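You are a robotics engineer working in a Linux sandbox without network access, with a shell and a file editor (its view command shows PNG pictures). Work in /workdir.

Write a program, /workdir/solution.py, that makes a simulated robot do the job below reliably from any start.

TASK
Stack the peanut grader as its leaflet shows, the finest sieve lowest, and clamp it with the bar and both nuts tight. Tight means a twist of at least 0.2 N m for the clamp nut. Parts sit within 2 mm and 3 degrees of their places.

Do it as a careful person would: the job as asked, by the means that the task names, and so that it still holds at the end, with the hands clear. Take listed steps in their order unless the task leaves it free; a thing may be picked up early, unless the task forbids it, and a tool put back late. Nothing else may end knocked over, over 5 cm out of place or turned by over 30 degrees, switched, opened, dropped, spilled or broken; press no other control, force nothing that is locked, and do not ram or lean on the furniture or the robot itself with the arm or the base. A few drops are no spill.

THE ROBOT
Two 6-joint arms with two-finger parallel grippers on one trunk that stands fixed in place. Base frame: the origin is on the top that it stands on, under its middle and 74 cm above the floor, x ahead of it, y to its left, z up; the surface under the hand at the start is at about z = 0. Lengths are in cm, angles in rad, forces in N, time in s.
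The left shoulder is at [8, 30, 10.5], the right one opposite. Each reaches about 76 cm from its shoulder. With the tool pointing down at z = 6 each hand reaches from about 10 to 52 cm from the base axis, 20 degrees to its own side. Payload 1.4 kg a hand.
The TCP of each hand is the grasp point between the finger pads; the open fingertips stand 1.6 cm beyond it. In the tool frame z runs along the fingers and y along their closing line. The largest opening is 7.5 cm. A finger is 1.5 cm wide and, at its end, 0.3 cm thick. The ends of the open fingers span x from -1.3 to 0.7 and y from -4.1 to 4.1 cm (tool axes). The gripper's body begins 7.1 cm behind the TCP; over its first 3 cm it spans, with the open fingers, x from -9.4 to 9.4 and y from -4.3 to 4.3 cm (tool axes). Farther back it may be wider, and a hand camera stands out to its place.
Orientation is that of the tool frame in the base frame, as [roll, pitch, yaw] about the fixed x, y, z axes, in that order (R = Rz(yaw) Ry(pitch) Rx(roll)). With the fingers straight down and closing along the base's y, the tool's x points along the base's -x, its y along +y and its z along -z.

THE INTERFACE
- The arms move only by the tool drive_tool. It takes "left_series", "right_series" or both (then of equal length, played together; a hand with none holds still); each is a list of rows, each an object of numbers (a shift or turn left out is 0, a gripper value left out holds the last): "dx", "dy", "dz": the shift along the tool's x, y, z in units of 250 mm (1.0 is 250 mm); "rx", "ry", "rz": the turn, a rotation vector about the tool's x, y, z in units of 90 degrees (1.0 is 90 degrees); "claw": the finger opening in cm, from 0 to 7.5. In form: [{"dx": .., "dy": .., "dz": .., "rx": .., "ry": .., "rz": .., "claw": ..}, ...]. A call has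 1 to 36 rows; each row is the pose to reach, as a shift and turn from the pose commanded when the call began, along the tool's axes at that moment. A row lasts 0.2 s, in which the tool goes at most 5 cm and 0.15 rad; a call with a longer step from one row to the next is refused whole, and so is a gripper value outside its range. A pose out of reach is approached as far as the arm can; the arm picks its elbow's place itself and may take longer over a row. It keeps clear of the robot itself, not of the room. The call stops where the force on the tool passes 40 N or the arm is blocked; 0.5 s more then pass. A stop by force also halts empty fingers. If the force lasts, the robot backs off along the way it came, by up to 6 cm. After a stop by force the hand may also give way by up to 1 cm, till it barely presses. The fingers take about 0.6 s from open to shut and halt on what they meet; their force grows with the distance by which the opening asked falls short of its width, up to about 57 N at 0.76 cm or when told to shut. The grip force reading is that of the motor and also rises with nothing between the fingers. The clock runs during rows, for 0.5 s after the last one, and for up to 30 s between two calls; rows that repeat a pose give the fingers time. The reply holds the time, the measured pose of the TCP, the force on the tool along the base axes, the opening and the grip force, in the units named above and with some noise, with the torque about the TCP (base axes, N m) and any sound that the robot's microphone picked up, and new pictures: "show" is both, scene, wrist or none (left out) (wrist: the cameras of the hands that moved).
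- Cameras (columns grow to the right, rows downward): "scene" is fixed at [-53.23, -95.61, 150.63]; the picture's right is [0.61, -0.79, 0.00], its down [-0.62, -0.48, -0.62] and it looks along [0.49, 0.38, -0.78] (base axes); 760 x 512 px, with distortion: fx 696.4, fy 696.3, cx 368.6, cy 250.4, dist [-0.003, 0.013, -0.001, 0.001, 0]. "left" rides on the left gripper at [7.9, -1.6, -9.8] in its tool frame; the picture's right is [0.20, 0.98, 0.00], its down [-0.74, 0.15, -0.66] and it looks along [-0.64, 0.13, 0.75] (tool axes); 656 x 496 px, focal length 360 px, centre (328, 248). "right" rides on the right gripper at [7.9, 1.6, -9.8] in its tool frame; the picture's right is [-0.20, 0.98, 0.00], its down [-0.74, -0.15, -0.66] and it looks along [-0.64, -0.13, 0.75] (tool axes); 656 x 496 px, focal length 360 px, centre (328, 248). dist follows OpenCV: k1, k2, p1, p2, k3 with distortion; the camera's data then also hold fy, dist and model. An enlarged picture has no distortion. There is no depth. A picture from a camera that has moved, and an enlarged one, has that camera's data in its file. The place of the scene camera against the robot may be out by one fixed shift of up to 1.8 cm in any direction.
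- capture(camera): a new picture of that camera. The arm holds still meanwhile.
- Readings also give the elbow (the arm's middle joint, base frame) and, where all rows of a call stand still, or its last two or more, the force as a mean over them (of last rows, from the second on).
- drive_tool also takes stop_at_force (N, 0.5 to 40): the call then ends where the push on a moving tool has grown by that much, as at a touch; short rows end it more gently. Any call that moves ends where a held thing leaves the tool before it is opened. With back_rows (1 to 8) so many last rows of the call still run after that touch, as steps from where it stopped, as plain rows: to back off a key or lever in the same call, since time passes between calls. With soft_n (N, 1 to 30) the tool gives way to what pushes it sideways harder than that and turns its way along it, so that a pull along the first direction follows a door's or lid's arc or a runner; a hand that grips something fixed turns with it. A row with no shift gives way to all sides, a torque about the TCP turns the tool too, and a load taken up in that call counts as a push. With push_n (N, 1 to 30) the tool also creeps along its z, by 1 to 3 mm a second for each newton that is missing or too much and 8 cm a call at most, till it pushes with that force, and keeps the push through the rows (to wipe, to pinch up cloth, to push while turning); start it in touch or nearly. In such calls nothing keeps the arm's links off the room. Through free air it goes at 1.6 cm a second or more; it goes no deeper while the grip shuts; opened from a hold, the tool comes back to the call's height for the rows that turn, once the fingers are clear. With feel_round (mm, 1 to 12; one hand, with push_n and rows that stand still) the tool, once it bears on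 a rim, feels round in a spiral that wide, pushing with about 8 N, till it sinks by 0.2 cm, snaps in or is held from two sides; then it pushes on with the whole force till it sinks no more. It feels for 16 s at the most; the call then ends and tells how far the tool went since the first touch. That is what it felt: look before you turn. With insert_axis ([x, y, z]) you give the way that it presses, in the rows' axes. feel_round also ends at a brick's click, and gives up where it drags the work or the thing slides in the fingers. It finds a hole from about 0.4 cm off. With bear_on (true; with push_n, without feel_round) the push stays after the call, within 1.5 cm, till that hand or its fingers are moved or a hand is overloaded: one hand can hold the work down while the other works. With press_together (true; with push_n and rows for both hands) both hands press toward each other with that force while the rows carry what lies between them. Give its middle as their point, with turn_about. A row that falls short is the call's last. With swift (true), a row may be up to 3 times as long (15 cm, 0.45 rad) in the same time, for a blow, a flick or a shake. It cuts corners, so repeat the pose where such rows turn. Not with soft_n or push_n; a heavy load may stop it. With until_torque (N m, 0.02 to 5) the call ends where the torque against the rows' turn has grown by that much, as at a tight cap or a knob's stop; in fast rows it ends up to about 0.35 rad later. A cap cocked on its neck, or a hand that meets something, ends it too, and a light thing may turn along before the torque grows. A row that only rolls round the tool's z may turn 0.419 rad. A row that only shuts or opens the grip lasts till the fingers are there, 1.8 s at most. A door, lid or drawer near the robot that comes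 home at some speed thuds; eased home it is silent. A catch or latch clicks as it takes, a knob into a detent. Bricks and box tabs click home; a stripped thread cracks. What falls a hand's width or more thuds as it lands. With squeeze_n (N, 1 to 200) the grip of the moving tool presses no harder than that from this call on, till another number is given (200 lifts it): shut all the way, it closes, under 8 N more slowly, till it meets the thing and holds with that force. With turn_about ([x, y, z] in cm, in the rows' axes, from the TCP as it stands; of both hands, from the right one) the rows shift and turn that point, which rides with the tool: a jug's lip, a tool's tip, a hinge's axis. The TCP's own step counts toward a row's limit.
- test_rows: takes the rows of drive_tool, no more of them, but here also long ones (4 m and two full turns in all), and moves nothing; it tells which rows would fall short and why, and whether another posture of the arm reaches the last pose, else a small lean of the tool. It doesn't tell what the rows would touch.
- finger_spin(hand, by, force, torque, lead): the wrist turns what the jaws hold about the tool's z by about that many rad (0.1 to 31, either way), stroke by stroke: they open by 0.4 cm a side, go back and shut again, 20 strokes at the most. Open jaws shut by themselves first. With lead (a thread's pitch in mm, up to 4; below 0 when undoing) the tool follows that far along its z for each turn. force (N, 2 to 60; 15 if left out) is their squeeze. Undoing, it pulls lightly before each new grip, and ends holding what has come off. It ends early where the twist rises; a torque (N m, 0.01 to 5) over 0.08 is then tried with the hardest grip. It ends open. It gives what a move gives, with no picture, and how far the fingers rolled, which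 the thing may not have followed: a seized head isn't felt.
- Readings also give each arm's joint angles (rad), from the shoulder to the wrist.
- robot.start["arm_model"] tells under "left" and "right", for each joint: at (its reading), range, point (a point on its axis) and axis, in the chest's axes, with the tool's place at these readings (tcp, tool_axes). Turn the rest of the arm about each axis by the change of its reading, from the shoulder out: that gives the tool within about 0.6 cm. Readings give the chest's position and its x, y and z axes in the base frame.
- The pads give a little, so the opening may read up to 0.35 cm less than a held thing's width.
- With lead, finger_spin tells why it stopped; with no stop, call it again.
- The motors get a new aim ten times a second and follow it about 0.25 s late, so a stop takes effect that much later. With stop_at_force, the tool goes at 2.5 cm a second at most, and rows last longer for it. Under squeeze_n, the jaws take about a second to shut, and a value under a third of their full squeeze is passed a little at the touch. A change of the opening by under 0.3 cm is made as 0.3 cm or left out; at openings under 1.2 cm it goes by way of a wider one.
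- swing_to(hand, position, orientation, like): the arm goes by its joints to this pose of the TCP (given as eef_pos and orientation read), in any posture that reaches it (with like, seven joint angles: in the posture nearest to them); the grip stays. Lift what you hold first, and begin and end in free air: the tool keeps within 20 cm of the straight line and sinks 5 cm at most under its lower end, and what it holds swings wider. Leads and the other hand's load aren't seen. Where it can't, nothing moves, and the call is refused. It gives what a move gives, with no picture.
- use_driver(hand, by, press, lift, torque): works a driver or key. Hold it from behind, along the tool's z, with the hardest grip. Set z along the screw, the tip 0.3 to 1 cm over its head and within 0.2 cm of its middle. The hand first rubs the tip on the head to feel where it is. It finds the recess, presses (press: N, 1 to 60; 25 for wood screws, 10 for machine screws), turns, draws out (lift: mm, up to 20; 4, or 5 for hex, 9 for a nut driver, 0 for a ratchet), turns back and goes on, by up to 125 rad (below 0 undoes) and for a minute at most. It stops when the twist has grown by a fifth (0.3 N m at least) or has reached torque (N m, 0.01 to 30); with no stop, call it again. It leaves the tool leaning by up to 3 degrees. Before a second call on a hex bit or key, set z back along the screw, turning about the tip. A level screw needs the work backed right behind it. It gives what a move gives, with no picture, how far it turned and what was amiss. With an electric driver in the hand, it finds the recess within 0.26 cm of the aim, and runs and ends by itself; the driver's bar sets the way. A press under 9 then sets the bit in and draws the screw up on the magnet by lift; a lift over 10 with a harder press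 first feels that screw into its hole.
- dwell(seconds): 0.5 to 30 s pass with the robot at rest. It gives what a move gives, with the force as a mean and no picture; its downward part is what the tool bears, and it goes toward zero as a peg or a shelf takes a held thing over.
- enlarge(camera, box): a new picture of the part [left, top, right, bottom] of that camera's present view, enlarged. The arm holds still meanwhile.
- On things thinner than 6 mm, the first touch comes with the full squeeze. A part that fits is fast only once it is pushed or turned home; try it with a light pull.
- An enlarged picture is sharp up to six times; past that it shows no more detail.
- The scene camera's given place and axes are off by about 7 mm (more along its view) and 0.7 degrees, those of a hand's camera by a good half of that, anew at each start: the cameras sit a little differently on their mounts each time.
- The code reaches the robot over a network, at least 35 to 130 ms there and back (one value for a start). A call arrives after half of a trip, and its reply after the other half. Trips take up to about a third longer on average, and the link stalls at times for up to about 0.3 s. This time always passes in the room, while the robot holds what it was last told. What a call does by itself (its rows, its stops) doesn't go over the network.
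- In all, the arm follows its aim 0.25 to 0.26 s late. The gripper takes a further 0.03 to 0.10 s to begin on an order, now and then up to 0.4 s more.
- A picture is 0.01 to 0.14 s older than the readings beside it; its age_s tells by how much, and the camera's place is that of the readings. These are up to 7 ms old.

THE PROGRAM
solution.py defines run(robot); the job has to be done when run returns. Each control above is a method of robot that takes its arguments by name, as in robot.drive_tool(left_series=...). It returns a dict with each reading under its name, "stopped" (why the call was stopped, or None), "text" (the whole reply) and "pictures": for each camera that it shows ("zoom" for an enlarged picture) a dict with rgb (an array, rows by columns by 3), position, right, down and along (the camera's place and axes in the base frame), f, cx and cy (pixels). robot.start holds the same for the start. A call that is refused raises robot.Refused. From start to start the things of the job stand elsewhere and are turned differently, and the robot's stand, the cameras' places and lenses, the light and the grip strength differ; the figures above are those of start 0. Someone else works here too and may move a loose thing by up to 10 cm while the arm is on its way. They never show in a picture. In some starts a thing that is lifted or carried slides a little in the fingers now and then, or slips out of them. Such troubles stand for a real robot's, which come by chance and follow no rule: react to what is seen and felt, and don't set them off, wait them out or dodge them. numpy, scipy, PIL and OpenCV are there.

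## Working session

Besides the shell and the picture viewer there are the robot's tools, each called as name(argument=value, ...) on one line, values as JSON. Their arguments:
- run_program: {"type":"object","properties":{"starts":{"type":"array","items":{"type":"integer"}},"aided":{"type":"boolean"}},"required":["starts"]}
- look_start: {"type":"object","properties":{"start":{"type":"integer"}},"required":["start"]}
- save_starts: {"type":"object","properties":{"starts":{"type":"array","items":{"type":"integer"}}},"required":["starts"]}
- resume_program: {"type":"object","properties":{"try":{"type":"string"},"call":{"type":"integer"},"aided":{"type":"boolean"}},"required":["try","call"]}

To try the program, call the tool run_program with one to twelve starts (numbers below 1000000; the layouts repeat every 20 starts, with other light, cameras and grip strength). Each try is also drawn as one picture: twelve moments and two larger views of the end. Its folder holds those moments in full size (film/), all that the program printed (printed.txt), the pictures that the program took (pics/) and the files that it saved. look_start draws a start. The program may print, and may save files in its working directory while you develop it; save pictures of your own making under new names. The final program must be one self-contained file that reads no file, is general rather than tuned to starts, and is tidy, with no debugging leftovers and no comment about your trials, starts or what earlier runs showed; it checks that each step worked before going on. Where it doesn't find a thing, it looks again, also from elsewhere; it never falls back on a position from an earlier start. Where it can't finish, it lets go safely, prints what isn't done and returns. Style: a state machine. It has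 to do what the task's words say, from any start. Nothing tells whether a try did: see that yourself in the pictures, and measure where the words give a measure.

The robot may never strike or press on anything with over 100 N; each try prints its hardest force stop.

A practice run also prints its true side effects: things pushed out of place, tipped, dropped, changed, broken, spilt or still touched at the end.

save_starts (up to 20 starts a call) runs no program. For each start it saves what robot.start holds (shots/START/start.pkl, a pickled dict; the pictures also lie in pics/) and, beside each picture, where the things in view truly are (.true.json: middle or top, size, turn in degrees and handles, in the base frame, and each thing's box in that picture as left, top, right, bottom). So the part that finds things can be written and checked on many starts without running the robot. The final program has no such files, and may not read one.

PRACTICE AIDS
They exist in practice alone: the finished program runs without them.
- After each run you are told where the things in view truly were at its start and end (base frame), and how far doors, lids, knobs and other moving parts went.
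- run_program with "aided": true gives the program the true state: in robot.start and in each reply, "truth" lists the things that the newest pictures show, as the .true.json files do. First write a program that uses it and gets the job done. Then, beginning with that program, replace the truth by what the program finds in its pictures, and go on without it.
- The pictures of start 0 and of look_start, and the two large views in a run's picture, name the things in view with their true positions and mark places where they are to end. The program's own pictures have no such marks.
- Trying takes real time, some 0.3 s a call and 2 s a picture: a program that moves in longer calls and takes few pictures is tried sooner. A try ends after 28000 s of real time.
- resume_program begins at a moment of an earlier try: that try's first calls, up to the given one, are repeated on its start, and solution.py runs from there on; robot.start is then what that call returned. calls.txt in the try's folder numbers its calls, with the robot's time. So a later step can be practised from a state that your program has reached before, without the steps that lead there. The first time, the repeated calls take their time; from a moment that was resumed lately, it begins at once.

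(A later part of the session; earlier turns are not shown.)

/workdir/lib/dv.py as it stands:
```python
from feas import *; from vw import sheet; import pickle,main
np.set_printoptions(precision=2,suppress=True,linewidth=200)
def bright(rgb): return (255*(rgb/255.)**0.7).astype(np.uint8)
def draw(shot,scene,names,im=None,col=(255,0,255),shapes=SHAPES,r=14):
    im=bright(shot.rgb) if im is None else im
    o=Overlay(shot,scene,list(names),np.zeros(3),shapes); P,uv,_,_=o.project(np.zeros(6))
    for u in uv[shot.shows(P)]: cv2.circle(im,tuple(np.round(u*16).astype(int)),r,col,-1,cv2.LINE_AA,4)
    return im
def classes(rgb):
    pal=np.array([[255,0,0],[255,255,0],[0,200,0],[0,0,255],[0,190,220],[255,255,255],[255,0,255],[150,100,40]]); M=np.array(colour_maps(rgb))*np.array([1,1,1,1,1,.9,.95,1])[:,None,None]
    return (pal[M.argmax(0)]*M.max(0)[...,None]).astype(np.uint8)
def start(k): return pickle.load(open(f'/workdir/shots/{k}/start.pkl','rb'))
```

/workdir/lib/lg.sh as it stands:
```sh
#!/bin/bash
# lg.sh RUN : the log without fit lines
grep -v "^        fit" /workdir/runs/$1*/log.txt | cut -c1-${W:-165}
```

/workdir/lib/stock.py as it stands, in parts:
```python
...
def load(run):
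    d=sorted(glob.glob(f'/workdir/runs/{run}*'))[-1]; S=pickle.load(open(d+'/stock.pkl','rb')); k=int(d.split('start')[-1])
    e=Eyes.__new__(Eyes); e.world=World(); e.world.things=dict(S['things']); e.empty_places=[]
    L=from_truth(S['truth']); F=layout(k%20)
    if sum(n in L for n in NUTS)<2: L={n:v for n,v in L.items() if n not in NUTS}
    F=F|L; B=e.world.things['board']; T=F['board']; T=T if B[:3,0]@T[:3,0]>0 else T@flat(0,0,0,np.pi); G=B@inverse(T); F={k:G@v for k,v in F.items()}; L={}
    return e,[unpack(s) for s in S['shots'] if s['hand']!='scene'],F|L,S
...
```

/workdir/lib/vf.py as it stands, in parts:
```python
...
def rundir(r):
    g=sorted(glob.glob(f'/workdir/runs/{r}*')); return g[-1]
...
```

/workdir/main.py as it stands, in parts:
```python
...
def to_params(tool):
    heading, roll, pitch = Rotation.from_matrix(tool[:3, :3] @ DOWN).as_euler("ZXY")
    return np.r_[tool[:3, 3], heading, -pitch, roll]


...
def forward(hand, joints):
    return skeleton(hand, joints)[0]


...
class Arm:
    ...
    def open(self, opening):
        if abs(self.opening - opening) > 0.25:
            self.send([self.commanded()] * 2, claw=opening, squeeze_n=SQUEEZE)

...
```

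run_program(starts=[0,8,10,11,14,15,16,2], aided=true)

```text
start 0: the program ran to its end; ended at 1627 s after 818 calls; force stops 0; side effects: grader bar was dropped, not set down; picture: runs/037_start0/film.png
truly, at the start (base frame, cm): grader stand middle [35.7, -25.6, 11.4], turned -92.0 degrees; catch pan middle [26.8, -42.5, 2.9], turned -91.0 degrees; blue sieve middle [47.1, 1.8, 2.9], turned -96.0 degrees; green sieve middle [42.5, -58.5, 2.9], turned 142.0 degrees; yellow sieve middle [27.4, -8.5, 2.9], turned -91.0 degrees; red sieve middle [30.2, 4.9, 2.9], turned -91.0 degrees; grader lid middle [25.9, -58.3, 2.6], turned 142.0 degrees; clamp bar middle [23.1, -25.5, 1.8], turned -91.0 degrees; clamp nut middle [19.5, 1.8, 1.9], turned 116.0 degrees; clamp nut middle [35.3, -40.9, 1.9], turned -165.0 degrees; peanut grader board middle [35.6, -25.7, 0.6], turned -91.0 degrees; peanut grader leaflet middle [64.2, -30.0, 13.3], turned -90.0 degrees
truly, at the end (base frame, cm): grader stand middle [35.7, -25.6, 11.4], turned -92.0 degrees; catch pan middle [35.7, -25.5, 4.3], turned -20.0 degrees; blue sieve middle [35.7, -25.6, 7.1], turned -176.0 degrees; green sieve middle [35.6, -25.6, 9.8], turned -107.0 degrees; grader lid middle [35.4, -25.6, 17.8], turned -159.0 degrees; clamp bar middle [35.5, -25.5, 19.8], turned -51.0 degrees; clamp nut middle [19.5, 1.8, 1.9], turned 116.0 degrees; clamp nut middle [35.3, -40.9, 1.9], turned -165.0 degrees; peanut grader board middle [35.6, -25.7, 0.6], turned -91.0 degrees; peanut grader leaflet middle [64.2, -30.0, 13.3], turned -90.0 degrees
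[516] thread: the bar is not in the hand
[649] thread: the left hand is held back
[671] thread: the left hand is held back
[786] grasp: the bar has moved
[809] reach: the bar has fallen over
[817] reach: no grip reaches the bar
END pan [-0.1 -0.   1.4] blu [-0.   0.   4.2] gre [ 0.  -0.1  6.9] yel [ 0.01 -0.2   9.7 ] red [ 0.01 -0.2  12.4 ] lid [ 0.01 -0.3  15.2 ] bar [-0.09 -0.2  18.  ] fir [-26.82 -17.15  -0.  ] sec [15.3   0.13 -0.  ]
built 6 tight 0 setbacks {'green': 1, 'red': 1, 'bar': 7} calls 818 t 1626.9 cpu 128

start 8: the program ran to its end; ended at 917 s after 464 calls; force stops 0; side effects: none; picture: runs/037_start8/film.png
truly, at the start (base frame, cm): grader stand middle [43.8, 5.6, 11.4], turned -91.0 degrees; catch pan middle [16.2, -5.9, 2.5], turned -12.0 degrees; blue sieve middle [39.9, 42.4, 2.9], turned 15.0 degrees; green sieve middle [46.5, -24.9, 2.9], turned -172.0 degrees; yellow sieve middle [28.5, 26.3, 2.9], turned 151.0 degrees; red sieve middle [20.1, 41.5, 2.9], turned -153.0 degrees; grader lid middle [20.4, -21.4, 2.6], turned 175.0 degrees; clamp bar middle [20.1, 5.7, 1.8], turned 164.0 degrees; clamp nut middle [49.0, 23.9, 1.9], turned -13.0 degrees; peanut grader board middle [35.5, 7.8, 0.6], turned -89.0 degrees; peanut grader leaflet middle [64.2, 10.0, 13.3], turned -90.0 degrees
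truly, at the end (base frame, cm): grader stand middle [43.8, 5.6, 11.4], turned -91.0 degrees; catch pan middle [43.8, 5.6, 4.3], turned -96.0 degrees; blue sieve middle [43.8, 5.5, 7.1], turned -56.0 degrees; green sieve middle [43.7, 5.6, 9.8], turned -115.0 degrees; yellow sieve middle [43.7, 5.6, 12.6], turned 90.0 degrees; red sieve middle [43.7, 5.7, 15.3], turned 105.0 degrees; grader lid middle [43.8, 5.7, 17.8], turned -126.0 degrees; clamp bar middle [43.7, 5.4, 19.8], turned -132.0 degrees; clamp nut middle [49.0, 23.9, 1.9], turned -13.0 degrees; clamp nut middle [37.7, -10.3, 1.9], turned 117.0 degrees; peanut grader board middle [35.5, 7.8, 0.6], turned -89.0 degrees; peanut grader leaflet middle [64.2, 10.0, 13.3], turned -90.0 degrees; new year tray board middle [56.0, -5.3, 62.6], turned -90.0 degrees; new year tray middle [58.0, -3.5, 64.3], turned -90.0 degrees
[313] thread: the right hand is held back
[386] thread: the bar is not in the hand
[403] thread: the bar is not in the hand
[422] grasp: the fingers missed the bar
[438] reach: no grip reaches the bar
[456] carry: the bar is not in the hand
END pan [0.  0.  1.4] blu [0.1 0.  4.2] gre [ 0.  -0.1  6.9] yel [ 0.  -0.1  9.7] red [-0.1 -0.1 12.4] lid [-0.1 -0.  15.2] bar [ 0.2 -0.1 18. ] fir [-18.39   4.88  -0.  ] sec [16.   -5.82 -0.  ]
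built 6 tight 0 setbacks {'bar': 3} calls 464 t 916.8 cpu 97

start 10: the program ran to its end; ended at 902 s after 436 calls; force stops 0; side effects: none; picture: runs/037_start10/film.png
truly, at the start (base frame, cm): grader stand middle [43.9, 0.8, 11.4], turned -84.0 degrees; catch pan middle [24.1, -17.2, 2.9], turned 56.0 degrees; blue sieve middle [50.0, 29.8, 2.9], turned 145.0 degrees; green sieve middle [48.7, -34.6, 2.9], turned -105.0 degrees; yellow sieve middle [19.9, 16.8, 2.9], turned -63.0 degrees; red sieve middle [30.9, 39.1, 2.7], turned -109.0 degrees; grader lid middle [26.0, -37.4, 2.6], turned -13.0 degrees; clamp bar middle [26.2, 0.8, 1.8], turned -36.0 degrees; clamp nut middle [35.6, 16.3, 1.9], turned -125.0 degrees; clamp nut middle [47.6, -13.1, 1.9], turned 146.0 degrees; peanut grader board middle [35.0, 0.0, 0.6], turned -91.0 degrees; peanut grader leaflet middle [64.2, 0.0, 13.3], turned -90.0 degrees
truly, at the end (base frame, cm): grader stand middle [43.9, 0.8, 11.4], turned -84.0 degrees; catch pan middle [43.8, 0.9, 4.3], turned 65.0 degrees; blue sieve middle [43.8, 0.9, 7.1], turned 83.0 degrees; green sieve middle [43.8, 0.9, 9.8], turned -33.0 degrees; yellow sieve middle [43.8, 0.9, 12.6], turned -101.0 degrees; red sieve middle [43.8, 0.8, 15.3], turned 177.0 degrees; grader lid middle [43.8, 0.9, 17.8], turned 53.0 degrees; clamp bar middle [26.3, 0.6, 1.8], turned -36.0 degrees; clamp nut middle [35.6, 16.3, 1.9], turned -125.0 degrees; clamp nut middle [47.6, -13.1, 1.9], turned 146.0 degrees; peanut grader board middle [35.0, 0.0, 0.6], turned -91.0 degrees; peanut grader leaflet middle [64.2, 0.0, 13.3], turned -90.0 degrees
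[286] grasp: right arm: stopped in row 5 (right hand): the held thing left the tool; the commanded pose is now the measured one
[332] inspect: the left hand is held back
[371] reach: the left hand is held back
[381] reach: the left hand is held back
[418] reach: the left hand is held back
[434] grasp: the left hand is held back
END pan [-0.11 -0.09  1.4 ] blu [-0.11 -0.09  4.2 ] gre [-0.11 -0.09  6.9 ] yel [-0.11 -0.09  9.7 ] red [-0.01 -0.1  12.4 ] lid [-0.11 -0.09 15.2 ] bar [ -1.64 -17.52   0.  ] fir [-16.28  -6.63  -0.  ] sec [14.21  2.23 -0.  ]
built 6 tight 0 setbacks {'red': 1, 'lid': 4} calls 436 t 901.7 cpu 82

start 11: the program ran to its end; ended at 411 s after 168 calls; force stops 0; side effects: none; picture: runs/037_start11/film.png
truly, at the start (base frame, cm): grader stand middle [35.1, -0.6, 11.4], turned -88.0 degrees; catch pan middle [21.7, -9.4, 2.9], turned 173.0 degrees; blue sieve middle [47.9, 31.5, 2.9], turned -8.0 degrees; green sieve middle [47.0, -34.6, 2.9], turned 87.0 degrees; yellow sieve middle [26.1, 16.2, 2.9], turned -88.0 degrees; red sieve middle [19.9, 33.5, 2.9], turned -17.0 degrees; grader lid middle [29.5, -28.0, 2.6], turned 85.0 degrees; clamp bar middle [15.5, 8.2, 1.4], turned -109.0 degrees; clamp nut middle [49.2, 13.7, 1.9], turned 159.0 degrees; clamp nut middle [37.4, -13.5, 1.9], turned 8.0 degrees; peanut grader board middle [35.1, -0.6, 0.6], turned -88.0 degrees; peanut grader leaflet middle [64.2, 0.0, 13.3], turned -90.0 degrees
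truly, at the end (base frame, cm): grader stand middle [35.1, -0.6, 11.4], turned -88.0 degrees; catch pan middle [35.1, -0.6, 4.3], turned -172.0 degrees; blue sieve middle [23.8, -16.1, 2.9], turned -168.0 degrees; green sieve middle [47.0, -34.6, 2.9], turned 87.0 degrees; yellow sieve middle [26.1, 16.2, 2.9], turned -88.0 degrees; red sieve middle [19.9, 33.5, 2.9], turned -17.0 degrees; grader lid middle [29.5, -28.0, 2.6], turned 85.0 degrees; clamp bar middle [15.5, 8.2, 1.4], turned -109.0 degrees; clamp nut middle [49.2, 13.7, 1.9], turned 159.0 degrees; clamp nut middle [37.4, -13.5, 1.9], turned 8.0 degrees; peanut grader board middle [35.1, -0.6, 0.6], turned -88.0 degrees
[109] align: the stand is out of sight
[112] align: the stand is out of sight
[118] align: the stand is out of sight
[149] align: the stand is out of sight
[155] align: the stand is out of sight
[161] align: the stand is out of sight
END pan [0.  0.  1.4] blu [ 15.1  -11.83  -0.  ] gre [34.39 10.71 -0.  ] yel [-17.1   -8.41  -0.  ] red [-34.61 -14.    -0.  ] lid [27.19 -6.55  0.  ] bar [ -9.59 -19.24  -0.39] fir [-13.8   14.59  -0.  ] sec [12.97  1.85 -0.  ]
built 1 tight 0 setbacks {} calls 168 t 411.4 cpu 68

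start 14: the program ran to its end; ended at 1463 s after 706 calls; force stops 0; side effects: none; picture: runs/037_start14/film.png
truly, at the start (base frame, cm): grader stand middle [38.2, -1.5, 11.4], turned 88.0 degrees; catch pan middle [24.7, -19.9, 2.9], turned -123.0 degrees; blue sieve middle [51.0, 37.9, 2.6], turned 90.0 degrees; green sieve middle [50.3, -29.2, 2.9], turned 119.0 degrees; yellow sieve middle [24.3, 20.5, 2.9], turned 173.0 degrees; red sieve middle [32.7, 39.0, 2.7], turned 172.0 degrees; grader lid middle [31.2, -35.9, 2.6], turned 73.0 degrees; clamp bar middle [11.8, -0.4, 0.6], turned -62.0 degrees; clamp nut middle [49.9, 15.5, 1.9], turned 153.0 degrees; clamp nut middle [49.1, -5.7, 1.9], turned 93.0 degrees; peanut grader board middle [37.0, 0.0, 0.6], turned -90.0 degrees; peanut grader leaflet middle [64.2, 0.0, 13.3], turned -90.0 degrees
truly, at the end (base frame, cm): grader stand middle [38.2, -1.5, 11.4], turned 88.0 degrees; catch pan middle [38.2, -1.5, 4.3], turned -120.0 degrees; blue sieve middle [38.2, -1.5, 7.1], turned 10.0 degrees; green sieve middle [38.2, -1.5, 9.8], turned 180.0 degrees; yellow sieve middle [38.1, -1.5, 12.6], turned 154.0 degrees; red sieve middle [38.1, -1.5, 15.3], turned 110.0 degrees; grader lid middle [38.1, -1.4, 17.8], turned 164.0 degrees; clamp bar middle [38.1, -1.6, 19.8], turned -92.0 degrees; clamp nut middle [38.4, 5.5, 21.1], turned 153.0 degrees; clamp nut middle [38.0, -8.5, 21.1], turned 86.0 degrees
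The grader is stacked and clamped.
END pan [0.  0.  1.4] blu [0.  0.  4.2] gre [0.  0.  6.9] yel [-0.   0.1  9.7] red [-0.   0.1 12.4] lid [ 0.1  0.1 15.2] bar [-0.1  0.1 18. ] fir [ 7.    0.04 19.2 ] sec [-7.   -0.04 19.2 ]
built 9 tight 2 setbacks {} calls 706 t 1462.6 cpu 90

start 15: the program ran to its end; ended at 349 s after 126 calls; force stops 0; side effects: none; picture: runs/037_start15/film.png
truly, at the start (base frame, cm): grader stand middle [39.6, -11.8, 11.4], turned -51.0 degrees; catch pan middle [20.8, -18.5, 2.9], turned 179.0 degrees; blue sieve middle [44.3, 35.7, 2.9], turned 150.0 degrees; green sieve middle [50.1, -33.9, 2.9], turned -3.0 degrees; yellow sieve middle [23.8, 15.7, 2.9], turned -180.0 degrees; red sieve middle [38.2, 12.5, 2.9], turned 174.0 degrees; grader lid middle [24.0, -31.2, 2.6], turned -163.0 degrees; clamp bar middle [23.2, -0.9, 1.8], turned -90.0 degrees; clamp nut middle [48.0, 13.5, 1.9], turned -39.0 degrees; clamp nut middle [41.0, -29.4, 1.9], turned 105.0 degrees; peanut grader board middle [35.7, -0.8, 0.6], turned -90.0 degrees; peanut grader leaflet middle [64.5, 2.0, 13.3], turned -90.0 degrees
truly, at the end (base frame, cm): grader stand middle [39.6, -11.8, 11.4], turned -51.0 degrees; catch pan middle [47.3, 3.8, 2.9], turned -105.0 degrees; blue sieve middle [44.3, 35.7, 2.9], turned 150.0 degrees; green sieve middle [50.1, -33.9, 2.9], turned -3.0 degrees; yellow sieve middle [23.8, 15.7, 2.9], turned -180.0 degrees; red sieve middle [37.7, 13.0, 2.9], turned 173.0 degrees; grader lid middle [24.0, -31.2, 2.6], turned -163.0 degrees; clamp bar middle [23.2, -0.9, 1.8], turned -90.0 degrees; clamp nut middle [48.0, 13.5, 1.9], turned -39.0 degrees; clamp nut middle [41.0, -29.4, 1.9],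 turned 105.0 degrees; peanut grader board middle [35.7, -0.8, 0.6], turned -90.0 degrees; peanut grader leaflet middle [64.5, 2.0, 13.3], turned -90.0 degrees
[72] carry: the left hand is held back
[77] carry: the left hand is held back
[82] carry: the left hand is held back
[109] carry: the left hand is held back
[114] carry: the left hand is held back
[119] carry: the left hand is held back
END pan [-7.28 15.8  -0.  ] blu [-33.96  33.55  -0.  ] gre [23.78 -5.75 -0.  ] yel [-31.31   5.03  -0.  ] red [-20.47  14.13  -0.  ] lid [  5.26 -24.33   0.  ] bar [-18.79  -5.89   0.  ] fir [-14.38  22.45  -0.  ] sec [14.56 -9.99 -0.  ]
built 0 tight 0 setbacks {} calls 126 t 348.7 cpu 55

start 16: the program ran to its end; ended at 1395 s after 685 calls; force stops 0; side effects: none; picture: runs/037_start16/film.png
truly, at the start (base frame, cm): grader stand middle [36.4, -1.3, 11.4], turned -89.0 degrees; catch pan middle [21.5, -19.0, 2.9], turned -176.0 degrees; blue sieve middle [51.4, 33.5, 2.8], turned 65.0 degrees; green sieve middle [39.5, -24.1, 2.9], turned 137.0 degrees; yellow sieve middle [20.0, 15.7, 2.9], turned 97.0 degrees; red sieve middle [25.5, 28.5, 2.9], turned 94.0 degrees; grader lid middle [23.6, -32.2, 2.6], turned -110.0 degrees; clamp bar middle [20.0, -1.1, 1.8], turned 141.0 degrees; clamp nut middle [38.6, 12.1, 1.9], turned -67.0 degrees; clamp nut middle [47.4, -11.0, 1.9], turned 92.0 degrees; peanut grader board middle [36.4, -1.3, 0.6], turned -89.0 degrees; peanut grader leaflet middle [64.8, -2.2, 13.3], turned -91.0 degrees
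truly, at the end (base frame, cm): grader stand middle [36.4, -1.3, 11.4], turned -89.0 degrees; catch pan middle [36.3, -1.4, 4.3], turned -128.0 degrees; blue sieve middle [36.3, -1.4, 7.1], turned -3.0 degrees; green sieve middle [36.3, -1.4, 9.8], turned -171.0 degrees; yellow sieve middle [36.3, -1.5, 12.6], turned 91.0 degrees; red sieve middle [36.4, -1.4, 15.3], turned 12.0 degrees; grader lid middle [36.4, -1.4, 17.8], turned -11.0 degrees; clamp bar middle [36.4, -1.3, 19.8], turned 91.0 degrees; clamp nut middle [36.2, 5.7, 21.1], turned 27.0 degrees; clamp nut middle [36.5, -8.3, 21.1], turned 119.0 degrees
The grader is stacked and clamped.
END pan [ 0.1 -0.1  1.4] blu [ 0.1 -0.1  4.2] gre [ 0.1 -0.1  6.9] yel [ 0.2 -0.1  9.7] red [ 0.1 -0.  12.4] lid [ 0.1 -0.  15.2] bar [-0.  0. 18.] fir [-7.   -0.08 19.2 ] sec [ 7.   -0.02 19.2 ]
built 9 tight 2 setbacks {} calls 685 t 1395.2 cpu 103

start 2: the program ran to its end; ended at 977 s after 465 calls; force stops 0; side effects: none; picture: runs/037_start2/film.png
truly, at the start (base frame, cm): grader stand middle [37.0, -15.0, 11.4], turned -90.0 degrees; catch pan middle [24.0, -36.1, 2.9], turned 9.0 degrees; blue sieve middle [45.4, 10.3, 2.9], turned -132.0 degrees; green sieve middle [47.4, -40.6, 2.9], turned -175.0 degrees; yellow sieve middle [19.3, 0.8, 2.8], turned 90.0 degrees; red sieve middle [26.4, 13.9, 2.9], turned -169.0 degrees; grader lid middle [26.4, -50.0, 2.6], turned 66.0 degrees; clamp bar middle [24.6, -17.0, 1.8], turned 113.0 degrees; clamp nut middle [36.9, 22.8, 1.9], turned 166.0 degrees; clamp nut middle [37.7, -32.3, 1.9], turned 45.0 degrees; peanut grader board middle [37.0, -15.0, 0.6], turned -90.0 degrees; peanut grader leaflet middle [64.2, -15.0, 13.3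], turned -90.0 degrees
truly, at the end (base frame, cm): grader stand middle [37.0, -15.0, 11.4], turned -90.0 degrees; catch pan middle [37.0, -14.9, 4.3], turned 147.0 degrees; blue sieve middle [36.9, -14.9, 7.1], turned 165.0 degrees; green sieve middle [36.8, -14.9, 9.8], turned -92.0 degrees; clamp bar middle [36.9, -15.0, 19.8], turned 159.0 degrees; clamp nut middle [36.9, 22.8, 1.9], turned 166.0 degrees; clamp nut middle [37.7, -32.3, 1.9], turned 45.0 degrees; peanut grader board middle [37.0, -15.0, 0.6], turned -90.0 degrees
[393] carry: the bar is not in the hand
[413] reach: the bar has fallen over
[420] reach: the bar has fallen over
[427] reach: the bar has fallen over
[435] reach: the bar has fallen over
[464] reach: the bar has fallen over
END pan [-0.1  0.   1.4] blu [-0.1 -0.1  4.2] gre [-0.1 -0.2  6.9] bar [ 0.  -0.1 18. ] fir [-37.8  -0.1  -0. ] sec [17.3  0.7 -0. ]
built 6 tight 0 setbacks {'bar': 2} calls 465 t 977.0 cpu 130
```

```bash
cd /workdir; sort -k2 -n /tmp/mem.log | tail -2; tail -1 /tmp/mem.log; cat > lib/held.py <<'E'
import sys,pickle; sys.path.insert(0,'/workdir/lib')
from vf import *
np.set_printoptions(precision=3,suppress=True,linewidth=200)
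d=rundir(sys.argv[1]); M=pickle.load(open(d+'/moves.pkl','rb'))
for call in map(int,sys.argv[2:]):
    for n,hand,q0,cmd,q,aim in M:
        if n==call: print(n,hand,'rows',len(cmd),'q',q,'cmd-q',cmd[-1]-q,'moved',q-q0,'pos err',(forward(hand,cmd[-1])-forward(hand,q))[:3,3],'tool',to_params(forward(hand,q))[:3].round(1),(to_params(forward(hand,q))[3:]/DEG).round())
E
python lib/held.py 037_start15 72 77 82 109; python lib/held.py 037_start10 332 371 381 434;  python lib/held.py 037_start8 313; python lib/held.py 037_start0 649 671; W=150 lib/lg.sh 037_start15 | sed -n '/^reach pan/,/^recover/p' | head -20
```

```text
03:59:05 3397 587 : 3.39, 1.86, 0.76
03:59:20 3798 186 : 4.47, 2.18, 0.88
05:35:55 312 3671 : 0.00, 0.00, 0.00
72 left rows 10 q [1.133 0.661 1.253 0.558 1.761 0.425] cmd-q [-0.098 -0.006  0.031 -0.051  0.16  -0.109] moved [-0.121 -0.178  0.319 -0.221 -0.281 -0.088] pos err [7.24  4.338 0.093] tool [ 30.6 -19.3   7.4] [-39.  39.  -7.]
77 left rows 10 q [1.135 0.672 1.229 0.596 1.767 0.429] cmd-q [-0.097 -0.008  0.037 -0.07   0.162 -0.115] moved [-0.135 -0.199  0.329 -0.213 -0.309 -0.095] pos err [7.348 4.083 0.223] tool [ 30.4 -19.1   7.3] [-39.  38.  -6.]
82 left rows 10 q [1.133 0.676 1.22  0.602 1.76  0.428] cmd-q [-0.095 -0.006  0.032 -0.06   0.165 -0.113] moved [-0.133 -0.186  0.313 -0.203 -0.316 -0.091] pos err [7.302 4.142 0.212] tool [ 30.5 -19.1   7.3] [-39.  38.  -6.]
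109 left rows 10 q [1.137 0.679 1.235 0.565 1.781 0.418] cmd-q [-0.1   -0.007  0.029 -0.051  0.164 -0.113] moved [-0.127 -0.179  0.328 -0.241 -0.298 -0.105] pos err [7.395 4.441 0.295] tool [ 30.8 -19.4   7. ] [-39.  39.  -6.]
332 left rows 23 q [0.756 0.189 1.106 1.299 1.722 0.915] cmd-q [-0.032  0.031  0.014 -0.024  0.035 -0.017] moved [ 1.378  0.211 -0.503  0.111  0.164  0.887] pos err [ 1.912  0.856 -1.419] tool [33.9  2.3 26.7] [  7.  26. -20.]
371 left rows 27 q [0.808 0.354 1.03  1.096 2.015 0.589] cmd-q [-0.037  0.05   0.027 -0.068 -0.001 -0.034] moved [ 1.429  0.371 -0.579 -0.122  0.471  0.575] pos err [ 2.332  0.214 -2.388] tool [41.1  0.4 25. ] [-5. 45. -3.]
381 left rows 27 q [0.818 0.374 1.021 1.083 2.027 0.595] cmd-q [-0.048  0.036  0.034 -0.066 -0.008 -0.042] moved [ 1.43   0.406 -0.612 -0.114  0.483  0.575] pos err [ 2.391  0.812 -2.093] tool [41.4 -0.3 24.6] [-5. 45. -3.]
434 left rows 12 q [ 1.175 -0.169  2.434  0.205  1.867  0.449] cmd-q [-0.068  0.064  0.044 -0.084 -0.014 -0.044] moved [-0.078  0.042  0.075 -0.136  0.005 -0.008] pos err [ 1.716  1.265 -2.479] tool [21.1  1.7  4.3] [-37.  41.  -4.]
313 right rows 7 q [ 0.443  0.449  1.213  0.754  0.675 -0.733] cmd-q [ 0.017 -0.051  0.019 -0.002 -0.02   0.024] moved [ 0.016 -0.1    0.2   -0.126  0.053  0.01 ] pos err [-1.58  0.47  1.93] tool [45.7  1.2 20.8] [88. 62. -1.]
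649 left rows 7 q [ 0.841  0.573  1.159  0.249  0.877 -0.24 ] cmd-q [ 0.02  -0.052  0.01  -0.038 -0.017  0.024] moved [ 0.021 -0.081  0.17  -0.079  0.073  0.011] pos err [-1.639 -0.379  3.264] tool [ 38.  -20.4  22.5] [-90.  72.  -2.]
671 left rows 7 q [ 0.84   0.564  1.18   0.223  0.877 -0.231] cmd-q [ 0.021 -0.052  0.006 -0.032 -0.015  0.02 ] moved [ 0.024 -0.086  0.184 -0.092  0.083  0.017] pos err [-1.636 -0.374  3.309] tool [ 37.9 -20.4  22.5] [-90.  73.  -2.]
reach pan [59] t=164 cpu=43 real=239
    plan pan left lean 45 side -1.0 pick -85 place [-30.  45.] final True goal [ 39.71 -12.83   2.6 ] slant 0
grasp pan [63] t=202 cpu=44 real=250
        settle 0 calls [ 0.06 -0.11 -0.17] -> [ 0.06 -0.11 -0.17] [-0.01  0.12  0.22]
    shut [67] 0.35
carry pan [69] t=211 cpu=45 real=261
    sight [71] [ 9.38  7.13 -2.43] [ 0.56 -1.73  1.11] load [2.   4.79 2.22] F [-3.5, 13.1, -3.7] TRUE [ -0.04 -11.81   3.15] tilt 0
  TROUBLE the left hand is held back
recover pan [72] t=218 cpu=46 real=272
reach pan [96] t=279 cpu=49 real=339
    plan pan left lean 45 side -1.0 pick -35 place [-30.  45.] final True goal [ 39.71 -12.83   2.6 ] slant 0
grasp pan [100] t=295 cpu=50 real=349
        settle 0 calls [ 0.05 -0.02 -0.03] -> [ 0.05 -0.02 -0.03] [-0.09  0.02 -0.04]
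    shut [104] 0.38
carry pan [106] t=304 cpu=51 real=359
    sight [108] [ 9.55  6.93 -2.43] [ 0.51 -1.19  0.03] load [2.02 4.74 2.12] F [-3.4, 13.9, -4.5] TRUE [ -0.38 -11.91   3.15] tilt 0
  TROUBLE the left hand is held back
recover pan [109] t=315 cpu=53 real=375
```

```bash
cd /workdir; wc -l src/*; cat lib/lg.sh lib/barlog.sh; cat solution.py; ls runs | tail -20
```

```text
    17 src/00_head.py
   215 src/10_geometry.py
   204 src/20_shapes.py
   171 src/30_world.py
   294 src/40_plans.py
   345 src/50_vision.py
   209 src/60_arm.py
   282 src/70_eyes.py
   631 src/80_job.py
     2 src/90_run.py
  2370 total
#!/bin/bash
# lg.sh RUN : the log without fit lines
grep -v "^        fit" /workdir/runs/$1*/log.txt | cut -c1-${W:-165}
#!/bin/bash
# the bar part of a log, with the last fit of each sight
awk '/^reach bar/{f=1} /^reach first/{f=0} f' /workdir/runs/$1*/log.txt | grep -v settle | cut -c1-${W:-150}
import sys; sys.path.insert(0,'/workdir/lib')
from dev import *
def run(robot):
    drive(robot,lambda job,name: job.troubles>5 or time.time()-T0>4200 or sum(job.setbacks.values())>14,which(robot))
032_start4
032_start6
032_start9
033_start0
033_start1
033_start2
033_start3
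033_start5
033_start7
034_start5
035_start3
036_start5
037_start0
037_start10
037_start11
037_start14
037_start15
037_start16
037_start2
037_start8
```

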